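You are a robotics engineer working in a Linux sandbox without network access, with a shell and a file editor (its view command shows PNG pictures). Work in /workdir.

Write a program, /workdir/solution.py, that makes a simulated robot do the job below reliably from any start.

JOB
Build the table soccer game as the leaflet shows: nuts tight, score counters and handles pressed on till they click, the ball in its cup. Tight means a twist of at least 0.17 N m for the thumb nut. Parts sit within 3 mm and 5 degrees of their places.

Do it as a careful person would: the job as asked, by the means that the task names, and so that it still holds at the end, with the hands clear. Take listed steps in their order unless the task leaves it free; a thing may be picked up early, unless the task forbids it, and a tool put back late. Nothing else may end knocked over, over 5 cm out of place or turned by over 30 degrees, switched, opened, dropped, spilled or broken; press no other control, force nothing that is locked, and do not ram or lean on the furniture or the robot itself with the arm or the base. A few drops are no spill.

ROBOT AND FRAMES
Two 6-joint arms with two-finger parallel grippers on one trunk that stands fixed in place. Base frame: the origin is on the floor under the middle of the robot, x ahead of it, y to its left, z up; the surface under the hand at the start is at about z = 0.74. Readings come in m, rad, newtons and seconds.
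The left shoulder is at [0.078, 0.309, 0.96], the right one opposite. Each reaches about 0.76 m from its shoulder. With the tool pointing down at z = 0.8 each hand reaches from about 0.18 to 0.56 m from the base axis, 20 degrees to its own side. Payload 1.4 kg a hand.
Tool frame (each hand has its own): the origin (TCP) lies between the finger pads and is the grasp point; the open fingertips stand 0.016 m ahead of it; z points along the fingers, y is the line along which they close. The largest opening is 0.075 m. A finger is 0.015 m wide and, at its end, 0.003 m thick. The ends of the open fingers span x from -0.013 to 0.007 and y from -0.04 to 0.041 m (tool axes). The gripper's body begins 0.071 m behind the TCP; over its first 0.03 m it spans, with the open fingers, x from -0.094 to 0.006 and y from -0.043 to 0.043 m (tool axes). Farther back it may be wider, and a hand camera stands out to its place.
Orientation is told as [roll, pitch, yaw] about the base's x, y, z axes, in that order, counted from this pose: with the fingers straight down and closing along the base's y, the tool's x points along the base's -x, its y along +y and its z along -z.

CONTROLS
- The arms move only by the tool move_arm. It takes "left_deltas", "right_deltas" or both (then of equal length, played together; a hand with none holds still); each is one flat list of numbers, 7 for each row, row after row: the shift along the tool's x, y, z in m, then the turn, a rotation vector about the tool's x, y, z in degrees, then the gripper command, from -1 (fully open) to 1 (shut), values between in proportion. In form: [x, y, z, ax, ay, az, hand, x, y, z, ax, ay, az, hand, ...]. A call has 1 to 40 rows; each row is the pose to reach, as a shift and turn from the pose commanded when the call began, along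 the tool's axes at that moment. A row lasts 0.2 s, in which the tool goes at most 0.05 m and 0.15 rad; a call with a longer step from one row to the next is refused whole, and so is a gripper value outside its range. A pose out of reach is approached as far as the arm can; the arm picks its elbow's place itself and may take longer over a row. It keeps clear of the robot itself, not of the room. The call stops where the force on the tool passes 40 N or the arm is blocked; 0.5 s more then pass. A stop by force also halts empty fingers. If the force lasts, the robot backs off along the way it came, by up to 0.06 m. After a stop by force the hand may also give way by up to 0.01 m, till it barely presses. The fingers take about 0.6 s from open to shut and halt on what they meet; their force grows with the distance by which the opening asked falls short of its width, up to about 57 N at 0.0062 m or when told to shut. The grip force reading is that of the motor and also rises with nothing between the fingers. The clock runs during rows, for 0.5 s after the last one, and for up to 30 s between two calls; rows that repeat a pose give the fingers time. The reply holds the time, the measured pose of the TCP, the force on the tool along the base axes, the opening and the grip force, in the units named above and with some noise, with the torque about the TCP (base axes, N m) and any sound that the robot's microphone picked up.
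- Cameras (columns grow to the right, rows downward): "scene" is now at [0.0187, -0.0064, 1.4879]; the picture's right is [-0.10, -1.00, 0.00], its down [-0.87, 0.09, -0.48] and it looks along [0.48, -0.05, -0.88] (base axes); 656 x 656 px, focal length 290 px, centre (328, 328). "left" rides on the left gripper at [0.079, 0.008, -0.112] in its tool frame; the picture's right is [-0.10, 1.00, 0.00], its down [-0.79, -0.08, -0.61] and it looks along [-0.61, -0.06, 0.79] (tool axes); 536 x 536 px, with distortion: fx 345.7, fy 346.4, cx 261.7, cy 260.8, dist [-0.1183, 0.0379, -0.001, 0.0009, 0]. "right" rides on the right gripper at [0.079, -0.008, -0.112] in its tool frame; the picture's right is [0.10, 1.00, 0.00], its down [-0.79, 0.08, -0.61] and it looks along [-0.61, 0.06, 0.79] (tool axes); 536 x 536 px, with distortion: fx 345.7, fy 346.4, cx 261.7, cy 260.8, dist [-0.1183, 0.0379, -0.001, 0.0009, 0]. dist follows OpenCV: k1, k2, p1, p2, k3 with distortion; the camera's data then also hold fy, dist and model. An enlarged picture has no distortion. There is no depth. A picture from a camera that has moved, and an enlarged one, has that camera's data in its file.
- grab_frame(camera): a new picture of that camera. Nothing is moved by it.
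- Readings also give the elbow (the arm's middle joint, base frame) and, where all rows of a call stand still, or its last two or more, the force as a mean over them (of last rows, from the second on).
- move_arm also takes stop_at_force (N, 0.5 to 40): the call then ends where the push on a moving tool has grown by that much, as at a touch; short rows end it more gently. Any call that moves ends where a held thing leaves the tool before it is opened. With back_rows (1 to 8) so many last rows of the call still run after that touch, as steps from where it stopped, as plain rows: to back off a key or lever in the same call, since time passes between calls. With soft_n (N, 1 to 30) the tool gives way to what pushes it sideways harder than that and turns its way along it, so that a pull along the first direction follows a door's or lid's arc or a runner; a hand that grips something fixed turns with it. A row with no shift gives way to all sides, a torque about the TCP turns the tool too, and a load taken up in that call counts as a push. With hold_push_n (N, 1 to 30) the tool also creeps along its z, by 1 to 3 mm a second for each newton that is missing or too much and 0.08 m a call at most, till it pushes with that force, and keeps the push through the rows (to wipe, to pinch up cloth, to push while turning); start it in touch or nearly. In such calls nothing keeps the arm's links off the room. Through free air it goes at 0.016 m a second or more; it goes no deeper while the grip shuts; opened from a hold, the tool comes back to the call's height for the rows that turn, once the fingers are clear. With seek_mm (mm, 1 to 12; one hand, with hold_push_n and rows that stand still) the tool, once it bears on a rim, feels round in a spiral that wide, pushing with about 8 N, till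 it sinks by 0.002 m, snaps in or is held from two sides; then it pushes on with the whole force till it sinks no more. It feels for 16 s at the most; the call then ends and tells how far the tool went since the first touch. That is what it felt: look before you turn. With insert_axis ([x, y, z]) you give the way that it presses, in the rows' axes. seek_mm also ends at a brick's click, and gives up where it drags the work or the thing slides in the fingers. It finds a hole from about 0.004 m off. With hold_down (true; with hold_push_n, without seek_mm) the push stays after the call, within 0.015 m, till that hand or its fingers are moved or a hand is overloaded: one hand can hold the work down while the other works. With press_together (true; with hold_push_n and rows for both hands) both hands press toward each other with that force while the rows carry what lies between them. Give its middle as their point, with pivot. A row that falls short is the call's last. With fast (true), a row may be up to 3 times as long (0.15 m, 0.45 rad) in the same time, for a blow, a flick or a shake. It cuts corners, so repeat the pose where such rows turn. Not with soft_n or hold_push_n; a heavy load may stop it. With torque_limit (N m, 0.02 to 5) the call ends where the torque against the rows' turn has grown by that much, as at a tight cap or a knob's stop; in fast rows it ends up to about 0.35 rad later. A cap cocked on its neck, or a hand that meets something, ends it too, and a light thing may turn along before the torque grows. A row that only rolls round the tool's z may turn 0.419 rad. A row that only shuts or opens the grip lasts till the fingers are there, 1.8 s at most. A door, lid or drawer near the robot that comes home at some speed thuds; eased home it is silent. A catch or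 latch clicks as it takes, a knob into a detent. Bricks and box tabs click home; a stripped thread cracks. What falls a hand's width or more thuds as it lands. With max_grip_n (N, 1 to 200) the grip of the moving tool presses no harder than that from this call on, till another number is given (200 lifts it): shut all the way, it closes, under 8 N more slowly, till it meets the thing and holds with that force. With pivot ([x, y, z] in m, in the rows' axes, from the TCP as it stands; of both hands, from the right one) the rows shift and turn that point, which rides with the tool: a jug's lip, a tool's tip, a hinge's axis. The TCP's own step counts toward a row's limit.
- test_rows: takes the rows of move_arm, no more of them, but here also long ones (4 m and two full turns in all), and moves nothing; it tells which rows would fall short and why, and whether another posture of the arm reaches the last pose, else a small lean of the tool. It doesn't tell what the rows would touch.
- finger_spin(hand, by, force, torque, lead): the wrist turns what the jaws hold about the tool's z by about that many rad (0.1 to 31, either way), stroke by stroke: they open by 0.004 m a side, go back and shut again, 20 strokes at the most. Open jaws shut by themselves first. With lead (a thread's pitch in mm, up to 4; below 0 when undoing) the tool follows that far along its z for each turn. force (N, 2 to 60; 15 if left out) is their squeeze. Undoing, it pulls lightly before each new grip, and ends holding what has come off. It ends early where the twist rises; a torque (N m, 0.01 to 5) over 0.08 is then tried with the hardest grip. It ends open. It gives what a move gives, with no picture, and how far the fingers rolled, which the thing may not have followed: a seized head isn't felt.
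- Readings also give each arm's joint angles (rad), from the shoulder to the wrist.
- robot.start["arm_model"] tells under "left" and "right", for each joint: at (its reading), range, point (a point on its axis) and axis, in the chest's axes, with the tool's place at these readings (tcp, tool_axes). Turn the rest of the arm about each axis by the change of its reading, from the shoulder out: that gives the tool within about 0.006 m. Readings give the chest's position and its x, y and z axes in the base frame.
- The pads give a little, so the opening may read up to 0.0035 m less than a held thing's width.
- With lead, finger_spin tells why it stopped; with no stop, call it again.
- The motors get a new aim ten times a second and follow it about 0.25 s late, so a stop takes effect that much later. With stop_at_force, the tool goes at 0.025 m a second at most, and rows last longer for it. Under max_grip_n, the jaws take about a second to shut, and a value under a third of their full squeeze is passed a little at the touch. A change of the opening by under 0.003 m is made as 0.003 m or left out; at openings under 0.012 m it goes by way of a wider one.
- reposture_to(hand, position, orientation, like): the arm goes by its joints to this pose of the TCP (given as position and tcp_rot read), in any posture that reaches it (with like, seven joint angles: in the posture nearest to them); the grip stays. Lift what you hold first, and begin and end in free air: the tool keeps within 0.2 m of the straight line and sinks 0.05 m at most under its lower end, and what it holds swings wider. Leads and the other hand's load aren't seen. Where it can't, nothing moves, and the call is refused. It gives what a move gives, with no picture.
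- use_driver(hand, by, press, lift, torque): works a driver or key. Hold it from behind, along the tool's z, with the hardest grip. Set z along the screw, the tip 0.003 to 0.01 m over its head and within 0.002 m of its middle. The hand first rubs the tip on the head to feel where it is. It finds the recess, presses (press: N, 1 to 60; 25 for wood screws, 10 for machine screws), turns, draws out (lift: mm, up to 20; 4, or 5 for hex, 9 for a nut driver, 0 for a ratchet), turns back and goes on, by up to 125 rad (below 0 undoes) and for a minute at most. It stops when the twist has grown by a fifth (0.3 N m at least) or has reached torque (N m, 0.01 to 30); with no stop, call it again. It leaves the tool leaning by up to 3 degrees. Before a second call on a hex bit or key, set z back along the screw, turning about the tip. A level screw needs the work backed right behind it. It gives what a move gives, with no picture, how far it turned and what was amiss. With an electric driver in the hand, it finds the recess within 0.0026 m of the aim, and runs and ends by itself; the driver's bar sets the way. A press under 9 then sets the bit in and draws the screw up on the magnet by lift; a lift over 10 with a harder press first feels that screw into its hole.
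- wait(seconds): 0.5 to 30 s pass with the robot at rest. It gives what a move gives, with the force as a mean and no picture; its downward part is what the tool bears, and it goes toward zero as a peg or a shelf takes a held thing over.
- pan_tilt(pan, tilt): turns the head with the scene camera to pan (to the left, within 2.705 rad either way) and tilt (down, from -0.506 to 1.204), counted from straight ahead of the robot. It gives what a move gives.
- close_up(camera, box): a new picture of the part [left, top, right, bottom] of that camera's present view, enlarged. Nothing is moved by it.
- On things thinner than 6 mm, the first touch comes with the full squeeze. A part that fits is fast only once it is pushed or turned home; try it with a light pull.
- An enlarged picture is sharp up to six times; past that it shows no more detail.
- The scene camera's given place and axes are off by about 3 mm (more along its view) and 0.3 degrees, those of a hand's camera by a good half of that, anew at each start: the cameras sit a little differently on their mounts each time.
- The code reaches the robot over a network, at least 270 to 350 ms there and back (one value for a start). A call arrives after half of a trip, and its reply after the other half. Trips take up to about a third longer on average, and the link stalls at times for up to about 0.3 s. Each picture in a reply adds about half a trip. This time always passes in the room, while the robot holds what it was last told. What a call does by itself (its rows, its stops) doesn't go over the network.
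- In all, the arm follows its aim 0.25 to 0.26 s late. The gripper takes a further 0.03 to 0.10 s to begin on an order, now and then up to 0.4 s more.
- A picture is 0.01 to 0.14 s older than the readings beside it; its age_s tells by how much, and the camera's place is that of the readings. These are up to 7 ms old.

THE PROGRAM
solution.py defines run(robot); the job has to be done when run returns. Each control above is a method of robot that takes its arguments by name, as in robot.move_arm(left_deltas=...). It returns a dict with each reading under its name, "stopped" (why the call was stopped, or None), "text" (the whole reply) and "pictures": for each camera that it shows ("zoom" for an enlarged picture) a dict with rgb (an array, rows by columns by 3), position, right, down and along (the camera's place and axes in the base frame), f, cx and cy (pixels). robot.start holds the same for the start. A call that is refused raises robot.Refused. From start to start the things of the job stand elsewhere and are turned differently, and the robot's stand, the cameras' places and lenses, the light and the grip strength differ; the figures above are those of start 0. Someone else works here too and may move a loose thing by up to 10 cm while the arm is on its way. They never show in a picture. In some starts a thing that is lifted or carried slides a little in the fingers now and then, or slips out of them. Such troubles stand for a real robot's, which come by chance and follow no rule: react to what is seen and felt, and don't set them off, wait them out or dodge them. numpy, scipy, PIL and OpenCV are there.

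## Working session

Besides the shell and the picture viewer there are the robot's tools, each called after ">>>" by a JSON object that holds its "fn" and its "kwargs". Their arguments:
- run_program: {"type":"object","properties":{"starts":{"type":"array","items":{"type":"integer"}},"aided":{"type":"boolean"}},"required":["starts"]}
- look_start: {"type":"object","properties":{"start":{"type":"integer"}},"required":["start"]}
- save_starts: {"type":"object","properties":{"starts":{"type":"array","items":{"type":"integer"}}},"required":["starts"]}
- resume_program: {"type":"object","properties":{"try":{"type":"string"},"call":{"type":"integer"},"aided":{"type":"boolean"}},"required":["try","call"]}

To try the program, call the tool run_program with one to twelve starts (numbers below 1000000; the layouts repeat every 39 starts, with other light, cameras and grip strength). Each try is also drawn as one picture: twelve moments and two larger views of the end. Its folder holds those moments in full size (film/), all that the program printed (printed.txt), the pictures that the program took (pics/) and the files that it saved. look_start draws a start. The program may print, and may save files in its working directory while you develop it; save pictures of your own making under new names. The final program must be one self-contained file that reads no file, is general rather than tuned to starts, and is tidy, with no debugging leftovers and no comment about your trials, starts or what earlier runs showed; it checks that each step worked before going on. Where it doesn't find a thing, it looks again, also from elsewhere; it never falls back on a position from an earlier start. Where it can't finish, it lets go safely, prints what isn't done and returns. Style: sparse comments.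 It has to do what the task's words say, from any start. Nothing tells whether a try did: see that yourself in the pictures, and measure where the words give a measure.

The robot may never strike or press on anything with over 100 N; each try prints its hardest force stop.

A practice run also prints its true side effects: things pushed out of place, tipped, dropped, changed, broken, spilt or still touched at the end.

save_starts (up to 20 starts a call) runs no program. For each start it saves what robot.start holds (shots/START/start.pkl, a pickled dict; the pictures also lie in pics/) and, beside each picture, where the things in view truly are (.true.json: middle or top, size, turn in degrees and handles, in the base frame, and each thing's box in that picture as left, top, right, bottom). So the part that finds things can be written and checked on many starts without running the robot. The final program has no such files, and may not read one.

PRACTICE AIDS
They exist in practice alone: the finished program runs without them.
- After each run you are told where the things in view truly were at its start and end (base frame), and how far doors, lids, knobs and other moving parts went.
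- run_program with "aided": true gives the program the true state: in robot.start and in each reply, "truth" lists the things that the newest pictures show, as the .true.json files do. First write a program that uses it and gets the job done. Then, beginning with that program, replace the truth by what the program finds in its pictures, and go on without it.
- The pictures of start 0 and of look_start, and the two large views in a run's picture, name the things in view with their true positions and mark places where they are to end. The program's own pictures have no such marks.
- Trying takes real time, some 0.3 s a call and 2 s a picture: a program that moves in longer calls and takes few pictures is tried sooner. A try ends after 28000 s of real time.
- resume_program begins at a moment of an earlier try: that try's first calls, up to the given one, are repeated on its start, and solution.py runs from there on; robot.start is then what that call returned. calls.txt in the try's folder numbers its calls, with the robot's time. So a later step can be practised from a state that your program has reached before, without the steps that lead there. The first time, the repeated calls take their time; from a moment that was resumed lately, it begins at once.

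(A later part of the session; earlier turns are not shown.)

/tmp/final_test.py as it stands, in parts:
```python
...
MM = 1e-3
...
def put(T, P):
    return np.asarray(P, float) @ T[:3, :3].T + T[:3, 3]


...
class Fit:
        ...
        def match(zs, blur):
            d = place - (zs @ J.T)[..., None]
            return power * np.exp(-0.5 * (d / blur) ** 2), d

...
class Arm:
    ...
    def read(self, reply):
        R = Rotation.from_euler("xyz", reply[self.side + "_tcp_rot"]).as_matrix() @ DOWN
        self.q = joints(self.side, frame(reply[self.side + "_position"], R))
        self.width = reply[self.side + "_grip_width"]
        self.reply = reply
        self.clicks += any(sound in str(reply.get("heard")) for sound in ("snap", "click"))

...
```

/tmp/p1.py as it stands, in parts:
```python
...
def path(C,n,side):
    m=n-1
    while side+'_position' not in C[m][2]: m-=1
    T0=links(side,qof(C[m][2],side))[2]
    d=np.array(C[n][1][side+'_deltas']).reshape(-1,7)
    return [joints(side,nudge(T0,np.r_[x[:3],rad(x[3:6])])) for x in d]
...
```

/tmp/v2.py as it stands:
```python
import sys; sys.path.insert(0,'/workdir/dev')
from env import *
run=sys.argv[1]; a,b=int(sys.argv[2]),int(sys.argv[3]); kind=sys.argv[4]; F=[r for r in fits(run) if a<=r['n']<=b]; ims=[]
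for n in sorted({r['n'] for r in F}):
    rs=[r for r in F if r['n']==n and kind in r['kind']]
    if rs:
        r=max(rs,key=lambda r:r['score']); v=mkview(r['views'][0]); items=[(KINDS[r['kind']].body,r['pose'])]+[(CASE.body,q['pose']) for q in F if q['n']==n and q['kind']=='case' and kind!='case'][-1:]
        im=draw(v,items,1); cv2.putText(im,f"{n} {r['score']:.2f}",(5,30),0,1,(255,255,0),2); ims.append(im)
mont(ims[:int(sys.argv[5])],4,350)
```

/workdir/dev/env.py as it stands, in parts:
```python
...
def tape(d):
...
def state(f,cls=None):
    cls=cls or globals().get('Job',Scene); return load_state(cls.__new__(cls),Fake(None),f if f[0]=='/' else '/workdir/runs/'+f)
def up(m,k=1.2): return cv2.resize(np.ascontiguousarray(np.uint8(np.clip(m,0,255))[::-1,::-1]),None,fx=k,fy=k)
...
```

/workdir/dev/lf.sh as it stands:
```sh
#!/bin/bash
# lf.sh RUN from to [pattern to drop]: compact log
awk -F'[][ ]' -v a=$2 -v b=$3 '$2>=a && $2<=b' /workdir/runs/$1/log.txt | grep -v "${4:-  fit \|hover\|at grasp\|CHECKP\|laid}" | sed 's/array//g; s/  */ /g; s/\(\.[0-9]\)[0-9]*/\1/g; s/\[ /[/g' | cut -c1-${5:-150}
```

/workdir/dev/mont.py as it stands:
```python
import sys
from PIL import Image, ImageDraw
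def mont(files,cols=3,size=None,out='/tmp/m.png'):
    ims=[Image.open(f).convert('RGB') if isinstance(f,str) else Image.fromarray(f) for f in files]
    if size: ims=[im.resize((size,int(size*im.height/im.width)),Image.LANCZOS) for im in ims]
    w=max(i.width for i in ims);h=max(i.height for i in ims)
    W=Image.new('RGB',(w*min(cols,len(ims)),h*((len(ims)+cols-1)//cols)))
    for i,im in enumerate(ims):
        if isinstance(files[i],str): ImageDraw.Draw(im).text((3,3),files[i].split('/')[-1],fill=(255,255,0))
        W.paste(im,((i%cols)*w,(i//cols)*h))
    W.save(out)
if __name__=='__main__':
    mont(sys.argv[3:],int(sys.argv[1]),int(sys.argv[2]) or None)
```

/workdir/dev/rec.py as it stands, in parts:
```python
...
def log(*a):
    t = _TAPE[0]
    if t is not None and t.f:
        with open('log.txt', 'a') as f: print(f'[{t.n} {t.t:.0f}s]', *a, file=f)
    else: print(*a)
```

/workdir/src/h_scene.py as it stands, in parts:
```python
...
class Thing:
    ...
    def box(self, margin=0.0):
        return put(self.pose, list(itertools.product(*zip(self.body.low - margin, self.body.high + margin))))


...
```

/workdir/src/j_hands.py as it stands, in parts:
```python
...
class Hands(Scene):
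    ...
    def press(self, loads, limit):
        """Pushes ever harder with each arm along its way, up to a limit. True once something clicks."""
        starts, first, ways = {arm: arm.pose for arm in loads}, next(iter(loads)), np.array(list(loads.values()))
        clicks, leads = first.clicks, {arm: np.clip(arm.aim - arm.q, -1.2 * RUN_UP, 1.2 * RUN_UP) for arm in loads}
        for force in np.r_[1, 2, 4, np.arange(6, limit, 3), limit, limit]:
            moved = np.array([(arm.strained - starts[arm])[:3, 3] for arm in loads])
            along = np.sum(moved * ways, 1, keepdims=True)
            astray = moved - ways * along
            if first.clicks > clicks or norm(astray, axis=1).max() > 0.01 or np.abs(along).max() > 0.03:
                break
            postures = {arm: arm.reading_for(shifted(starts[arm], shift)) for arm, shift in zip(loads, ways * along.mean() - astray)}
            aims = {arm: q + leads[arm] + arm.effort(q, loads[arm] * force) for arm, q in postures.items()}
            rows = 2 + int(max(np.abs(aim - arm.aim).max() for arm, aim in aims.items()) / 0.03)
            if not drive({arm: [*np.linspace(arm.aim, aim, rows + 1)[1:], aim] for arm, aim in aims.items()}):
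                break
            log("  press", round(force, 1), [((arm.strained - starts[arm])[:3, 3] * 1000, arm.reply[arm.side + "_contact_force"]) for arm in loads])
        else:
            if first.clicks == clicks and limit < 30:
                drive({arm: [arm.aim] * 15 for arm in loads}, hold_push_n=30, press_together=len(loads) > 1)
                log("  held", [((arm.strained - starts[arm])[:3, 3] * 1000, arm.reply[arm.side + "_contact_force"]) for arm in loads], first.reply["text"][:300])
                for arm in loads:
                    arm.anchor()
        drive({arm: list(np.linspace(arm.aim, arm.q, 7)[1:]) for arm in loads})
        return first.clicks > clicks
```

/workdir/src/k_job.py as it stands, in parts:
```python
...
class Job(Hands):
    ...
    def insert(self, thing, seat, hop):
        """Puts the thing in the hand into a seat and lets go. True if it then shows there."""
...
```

```bash
cd /workdir; grep -n "TROUBLE" runs/048_start55/log.txt runs/048_start58/log.txt runs/048_start6[245]/log.txt runs/048_start54/log.txt | cut -c1-140; n=$(grep -m1 "does not stay" runs/048_start55/log.txt | sed 's/\[\([0-9]*\).*/\1/'); dev/lf.sh 048_start55 $((n-330)) $((n+30)) '  fit \|hover\|CHECKP\|laid\|offer\|at grasp' 130 | head -70
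```

```text
runs/048_start55/log.txt:802:[1465 3270s] TROUBLE it does not stay in its place
runs/048_start55/log.txt:912:[1766 3980s] TROUBLE it does not stay in its place
runs/048_start58/log.txt:61:[117 285s] TROUBLE the way for the case could not be cleared
runs/048_start58/log.txt:1134:[1747 3831s] TROUBLE it cannot be brought to its place
runs/048_start58/log.txt:1280:[1984 4337s] TROUBLE it did not go in
runs/048_start58/log.txt:1340:[2059 4487s] TROUBLE it did not go in
runs/048_start58/log.txt:1397:[2133 4646s] TROUBLE it did not go in
runs/048_start64/log.txt:360:[460 1012s] TROUBLE it did not go in
runs/048_start54/log.txt:217:[339 768s] TROUBLE it did not go in
runs/048_start54/log.txt:1221:[2007 4371s] TROUBLE it did not go in
runs/048_start54/log.txt:1286:[2084 4519s] TROUBLE it did not go in
runs/048_start54/log.txt:1350:[2160 4663s] TROUBLE it did not go in
[1153 2512s] found red score counter [715.6 167.2 746.9 ] 129 0.4
[1153 2512s] tow red score counter left [703.2 183.5 768.6] 39.0 [-127.1 141.2 0. ]
[1159 2538s] towed [-9.1 -14.4 6.1 2.7 -2.2 -0.4 ]
[1176 2572s] found red score counter [713.6 171.2 746.9 ] 128 0.3
[1176 2572s] tow red score counter left [699.6 178.3 768.4] 39.0 [-75. 129.9 0. ]
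[1182 2598s] towed [11.5 15.7 3.6 -2.4 2.2 0.5]
[1201 2632s] found red score counter [715.4 167.4 746.9 ] 128 0.3
[1201 2632s] tow red score counter left [701.4 181.1 767.6] 45.0 [-75. 129.9 0. ]
[1207 2655s] towed [-6.4 -15.7 5.8 2.4 -1.7 -0.5]
[1222 2681s] found red score counter [718.2 164.3 746.9 ] 129 0.3
[1222 2681s] tow red score counter left [705.9 166.7 768.2] 39.0 [-85. 147.2 0. ]
[1228 2707s] towed [5.9 20.2 2.3 -3.3 1.5 0.9]
[1247 2740s] found red score counter [711.7 168.4 740. ] 128 0.4
[1247 2740s] tow red score counter left [703.7 168.9 777.7] 45.0 [-85. 147.2 0. ]
[1253 2765s] towed [9.7 26.9 4.4 -4.4 1.6 -0.4]
[1272 2800s] found red score counter [712.7 173.0 746.9 ] 129 0.4
[1272 2800s] tow red score counter left [697.4 187.4 767.9] 45.0 [-113.7 126.3 0. ]
[1278 2826s] towed [-6.4 -16.3 3.4 3.0 -2.0 0.5 ]
[1295 2860s] found red score counter [702.5 179.4 746.9 ] 127 0.3
[1295 2860s] tow red score counter left [688.9 190.9 768.4] 39.0 [-75. 129.9 0. ]
[1301 2884s] towed [-7.5 -17.8 5.7 3.2 -2.0 -0.0]
[1316 2912s] found red score counter [704.0 179.2 746.9 ] 127 0.3
[1316 2912s] tow red score counter left [689.8 184.2 767.5] 45.0 [-75. 129.9 0. ]
[1322 2936s] towed [12. 16.7 -0.2 -2.8 2.5 1.1]
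[1347 2983s] found red score counter [697.9 183.5 748.4] -103 0.2
[1347 2983s] tow red score counter left [685.6 187.2 769.9] 33.0 [-65. 112.5 0. ]
[1353 3006s] towed [3.1 18.4 6.5 -3.2 0.4 -0.1]
[1366 3028s] found red score counter [696.4 186.7 747. ] 71 0.2
[1366 3028s] route red score counter 3 hops 16.8 left 26 checks [400. 300.] tilts 45.0 45.0
[1366 3028s] tow red score counter left [685.7 203.0 769.4] 33.0 [-65. 112.5 0. ]
[1372 3051s] towed [-13.4 -14.6 7. 2.3 -2.9 -0.0]
[1387 3079s] found red score counter [699.1 183.8 746.9 ] 127 0.3
[1387 3079s] tow red score counter left [688.3 186.8 768.9] 33.0 [-65. 112.5 0. ]
[1394 3109s] towed [3.9 19.7 4.1 -3.3 0.9 1.0]
[1403 3124s] found red score counter [653.7 253.1 746.9 ] -49 0.3
[1403 3124s] route red score counter 3 hops 15.1 left 18 checks [415. 315.] tilts 35.0 35.0
[1403 3124s] tow red score counter left [661.0 237.1 771.2] 21.0 [-46.8 52.0 0. ]
[1409 3145s] towed [-4.3 5.6 1.9 -1.4 -0.4 -0.1]
[1418 3159s] found red score counter [603.1 306.4 746.9 ] -50 0.4
[1418 3159s] route red score counter 3 hops 13.3 left 18 checks [400. 330.] tilts 25.0 25.0
[1418 3159s] tow red score counter left [611.4 291.1 770.8] 15.0 [-27.4 12.2 0. ]
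[1424 3179s] towed [-4.0 1.1 0.7 -0.8 -0.5 -0.2]
[1433 3192s] found red score counter [577.5 316.7 746.9 ] -49 0.5
[1433 3192s] route red score counter 3 hops 12.7 left 18 checks [370. 330.] tilts 15.0 15.0
[1433 3192s] tow red score counter left [585.8 313.8 770.8] 15.0 [29.3 -6.2 0. ]
[1439 3216s] towed [-4.8 -13.6 0.7 3.2 -0.8 -0.2]
[1450 3234s] found red score counter [580.3 314.5 746.9 ] -48 0.4
[1450 3234s] route red score counter 3 hops 12.8 left 18 checks [370. 330.] tilts 15.0 15.0
[1450 3234s] tow red score counter left [587.3 300.7 770.0] 15.0 [30. 0. 0.]
[1456 3256s] towed [-0.7 10.1 0.9 -2.5 0.1 -0.0]
[1465 3270s] found red score counter [591.3 318.6 746.9 ] -49 0.5
[1465 3270s] TROUBLE it does not stay in its place
[1468 3279s] route red score counter 3 hops 13.2 left 30 checks [385. 330.] tilts 25.0 25.0
[1468 3279s] tow red score counter left [598.6 313.8 770.1] 15.0 [29.3 -6.2 0. ]
[1475 3303s] towed [1.9 -15.3 -0.4 3.5 0.3 -0.8]
[1484 3317s] found red score counter [595.0 315.3 746.9 ] -49 0.5
[1484 3317s] route red score counter 3 hops 13.2 left 30 checks [385. 330.] tilts 25.0 25.0
[1484 3317s] tow red score counter left [600.7 310.4 770.0] 15.0 [-29.3 6.2 0. ]
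[1490 3337s] towed [0.0 -1.8 -0.0 0.7 -0.2 0.0]
```

```bash
cd /workdir; cat > /tmp/t3.py <<'E'
import sys,re; sys.path.insert(0,'/workdir/dev')
from env import *
run=sys.argv[1]; T=tape('/workdir/runs/'+run); sf=sorted(glob.glob(f'/workdir/runs/{run}/state*.pkl'))[1]; S=state(sf)
L=open(f'/workdir/runs/{run}/log.txt').read().split('\n'); k=0
for i,l in enumerate(L):
    m=re.match(r'\[(\d+) .*\] tow (.*) (left|right) (.*)',l)
    if m:
        e=next(x for x in L[i:] if 'towed' in x); n1=int(e[1:].split()[0]); arm=getattr(S,m.group(3)); print(l[:130])
        f=next((x for x in L[i:] if '] found' in x),'')
        for n in range(n1-2,n1+1):
            arm.read(T[n][2]); tips=put(arm.pose,box(-12,2,-3,3,16,16)[0]*MM); print('    ',n,T[n][0],len(T[n][1].get(arm.side+'_deltas',[]))//7,(tips[tips[:,2].argmin()]*1000).round(1),T[n][2][arm.side+'_contact_force'])
        print('   ->',f[:80]); k+=1
        if k>=int(sys.argv[2]): break
E
OMP_NUM_THREADS=1 python3 /tmp/t3.py 048_start55 14;  OMP_NUM_THREADS=1 python3 /tmp/v2.py 048_start55 1140 1300 counter 8; grep -n "counter" runs/048_start55/log.txt | grep -v "  fit" | head -12 | cut -c1-150
```

```text
[1127 2443s] tow red score counter left [705.12 170.99 769.49] 39.0 [-140.52  156.06    0.  ]
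     1132 move_arm 11 [713.4 180.7 755.4] [-1.9, 0.5, 0.6]
     1133 move_arm 6 [711.4 185.7 749.3] [-2.9, 0.0, 6.5]
     1134 move_arm 35 [560.3 333.1 738.2] [3.3, -2.3, 1.4]
   -> [1153 2512s] found red score counter [715.61 167.21 746.9 ] 129 0.41
[1153 2512s] tow red score counter left [703.26 183.5  768.67] 39.0 [-127.13  141.2     0.  ]
     1157 move_arm 11 [709.7 175.4 756.3] [0.9, 0.3, 0.8]
     1158 move_arm 6 [704.3 178.7 747.7] [2.0, -2.8, 6.7]
     1159 move_arm 35 [570.2 307.5 739.3] [3.2, -2.4, 2.4]
   -> [1176 2572s] found red score counter [713.66 171.21 746.9 ] 128 0.33
[1176 2572s] tow red score counter left [699.69 178.32 768.43] 39.0 [-75.  129.9   0. ]
     1180 move_arm 11 [709.1 177.5 758.4] [-0.6, -0.7, 0.6]
     1181 move_arm 6 [703.3 184.2 747.9] [3.1, -1.0, 5.0]
     1182 move_arm 25 [619.4 297.5 739.6] [3.7, -2.4, 1.8]
   -> [1201 2632s] found red score counter [715.42 167.4  746.9 ] 128 0.34
[1201 2632s] tow red score counter left [701.43 181.14 767.64] 45.0 [-75.  129.9   0. ]
     1205 move_arm 11 [710.8 184.8 754.4] [-0.8, -0.3, 1.5]
     1206 move_arm 6 [707.8 189.3 748.3] [1.4, -0.4, 5.9]
     1207 move_arm 24 [625.2 301.3 740.6] [2.6, -3.2, 1.4]
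   -> [1222 2681s] found red score counter [718.29 164.39 746.9 ] 129 0.38
[1222 2681s] tow red score counter left [705.98 166.74 768.21] 39.0 [-85.   147.22   0.  ]
     1226 move_arm 11 [711.6 175.1 756.8] [0.5, 0.1, 1.1]
     1227 move_arm 6 [709.5 177.6 750.5] [-2.0, -1.0, 4.4]
     1228 move_arm 29 [612.3 310.5 738.9] [2.5, -1.4, 2.1]
   -> [1247 2740s] found red score counter [711.7  168.46 740.  ] 128 0.4
[1247 2740s] tow red score counter left [703.77 168.94 777.78] 45.0 [-85.   147.22   0.  ]
     1251 move_arm 11 [717.  169.2 768.3] [0.0, -0.1, 0.9]
     1252 move_arm 6 [713.9 173.2 759.8] [2.7, 0.0, 6.2]
     1253 move_arm 27 [611.9 316.7 740.1] [2.8, -2.0, 0.0]
   -> [1272 2800s] found red score counter [712.78 173.05 746.9 ] 129 0.44
[1272 2800s] tow red score counter left [697.46 187.44 767.92] 45.0 [-113.75  126.33    0.  ]
     1276 move_arm 11 [708.1 180.7 760.6] [-2.4, 0.6, 0.6]
     1277 move_arm 6 [701.5 184.5 747. ] [-0.4, -2.3, 6.1]
     1278 move_arm 32 [580.1 299.6 739. ] [2.5, -2.4, 2.2]
   -> [1295 2860s] found red score counter [702.59 179.49 746.9 ] 127 0.32
[1295 2860s] tow red score counter left [688.99 190.94 768.48] 39.0 [-75.  129.9   0. ]
     1299 move_arm 11 [698.2 194.8 757.2] [0.4, 0.3, 0.9]
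     1300 move_arm 6 [693.5 198.4 749.5] [3.3, -3.6, 7.1]
     1301 move_arm 26 [611.4 308.6 740.4] [1.6, -4.3, 2.7]
   -> [1316 2912s] found red score counter [704.07 179.28 746.9 ] 127 0.34
[1316 2912s] tow red score counter left [689.83 184.2  767.59] 45.0 [-75.  129.9   0. ]
     1320 move_arm 11 [696.1 185.2 755. ] [-0.2, 0.6, 1.6]
     1321 move_arm 6 [694.3 189.9 751.4] [1.4, -2.0, 6.8]
     1322 move_arm 24 [609.1 305.8 739.7] [2.6, -2.7, 2.6]
   -> [1347 2983s] found red score counter [697.93 183.53 748.49] -103 0.24
[1347 2983s] tow red score counter left [685.63 187.2  769.92] 33.0 [-65.   112.58   0.  ]
     1351 move_arm 11 [693.3 200.8 755.4] [-1.3, -0.1, 0.7]
     1352 move_arm 6 [689.7 205.6 750. ] [2.0, -2.2, 5.3]
     1353 move_arm 21 [615.3 308.  738.7] [4.1, -2.7, 0.9]
   -> [1366 3028s] found red score counter [696.46 186.72 747.  ] 71 0.25
[1366 3028s] tow red score counter left [685.76 203.02 769.49] 33.0 [-65.   112.58   0.  ]
     1370 move_arm 11 [692.7 196.1 757.1] [1.0, 0.2, 0.6]
     1371 move_arm 6 [686.9 201.2 747.4] [-2.6, -1.1, 7.6]
     1372 move_arm 23 [612.8 295.7 739.2] [3.5, -2.5, 1.4]
   -> [1387 3079s] found red score counter [699.1  183.85 746.9 ] 127 0.34
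[1387 3079s] tow red score counter left [688.35 186.86 768.95] 33.0 [-65.   112.58   0.  ]
     1392 move_arm 11 [694.6 190.4 757.5] [-0.2, -0.7, 0.1]
     1393 move_arm 6 [690.5 193.5 751.2] [4.1, -2.3, 7.0]
     1394 move_arm 23 [614.1 296.3 739.3] [2.5, -2.0, 0.9]
   -> [1403 3124s] found red score counter [653.79 253.15 746.9 ] -49 0.39
[1403 3124s] tow red score counter left [661.01 237.18 771.24] 21.0 [-46.84  52.02   0.  ]
     1407 move_arm 11 [658.1 246.8 755.3] [-1.4, -0.2, 0.9]
     1408 move_arm 6 [653.8 252.5 748.9] [3.1, -1.6, 7.8]
     1409 move_arm 16 [605.3 302.1 749.8] [2.7, -0.6, 3.7]
   -> [1418 3159s] found red score counter [603.19 306.48 746.9 ] -50 0.46
[1418 3159s] tow red score counter left [611.46 291.19 770.82] 15.0 [-27.41  12.2    0.  ]
     1422 move_arm 11 [609.  301.3 756.4] [0.4, 1.1, 0.8]
     1423 move_arm 6 [605.2 303.6 751.7] [-0.4, 0.3, 7.8]
     1424 move_arm 10 [578.3 317.  752.7] [4.2, -0.8, 4.2]
   -> [1433 3192s] found red score counter [577.53 316.78 746.9 ] -49 0.56
12:[64 138s] found blue score counter [498.03 113.59] -118 0.53
15:[64 138s] found red score counter [719.29 167.8 ] 130 0.44
60:[114 259s] route blue score counter 1 hops 5.1 left 4 checks [295. 240.] tilts 7.0 7.0
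706:[1127 2443s] tow red score counter left [705.12 170.99 769.49] 39.0 [-140.52  156.06    0.  ]
709:[1153 2512s]   offer red score counter [715.61 167.21 746.9 ] 129 0.41 0.41 False
710:[1153 2512s] found red score counter [715.61 167.21 746.9 ] 129 0.41
711:[1153 2512s] tow red score counter left [703.26 183.5  768.67] 39.0 [-127.13  141.2     0.  ]
714:[1176 2572s]   offer red score counter [713.66 171.21 746.9 ] 128 0.33 0.33 False
715:[1176 2572s] found red score counter [713.66 171.21 746.9 ] 128 0.33
716:[1176 2572s] tow red score counter left [699.69 178.32 768.43] 39.0 [-75.  129.9   0. ]
719:[1191 2612s]   offer red score counter [710.36 167.01 746.9 ] 127 0.37 0.37 False
720:[1201 2632s]   offer red score counter [715.42 167.4  746.9 ] 128 0.34 0.34 False
```

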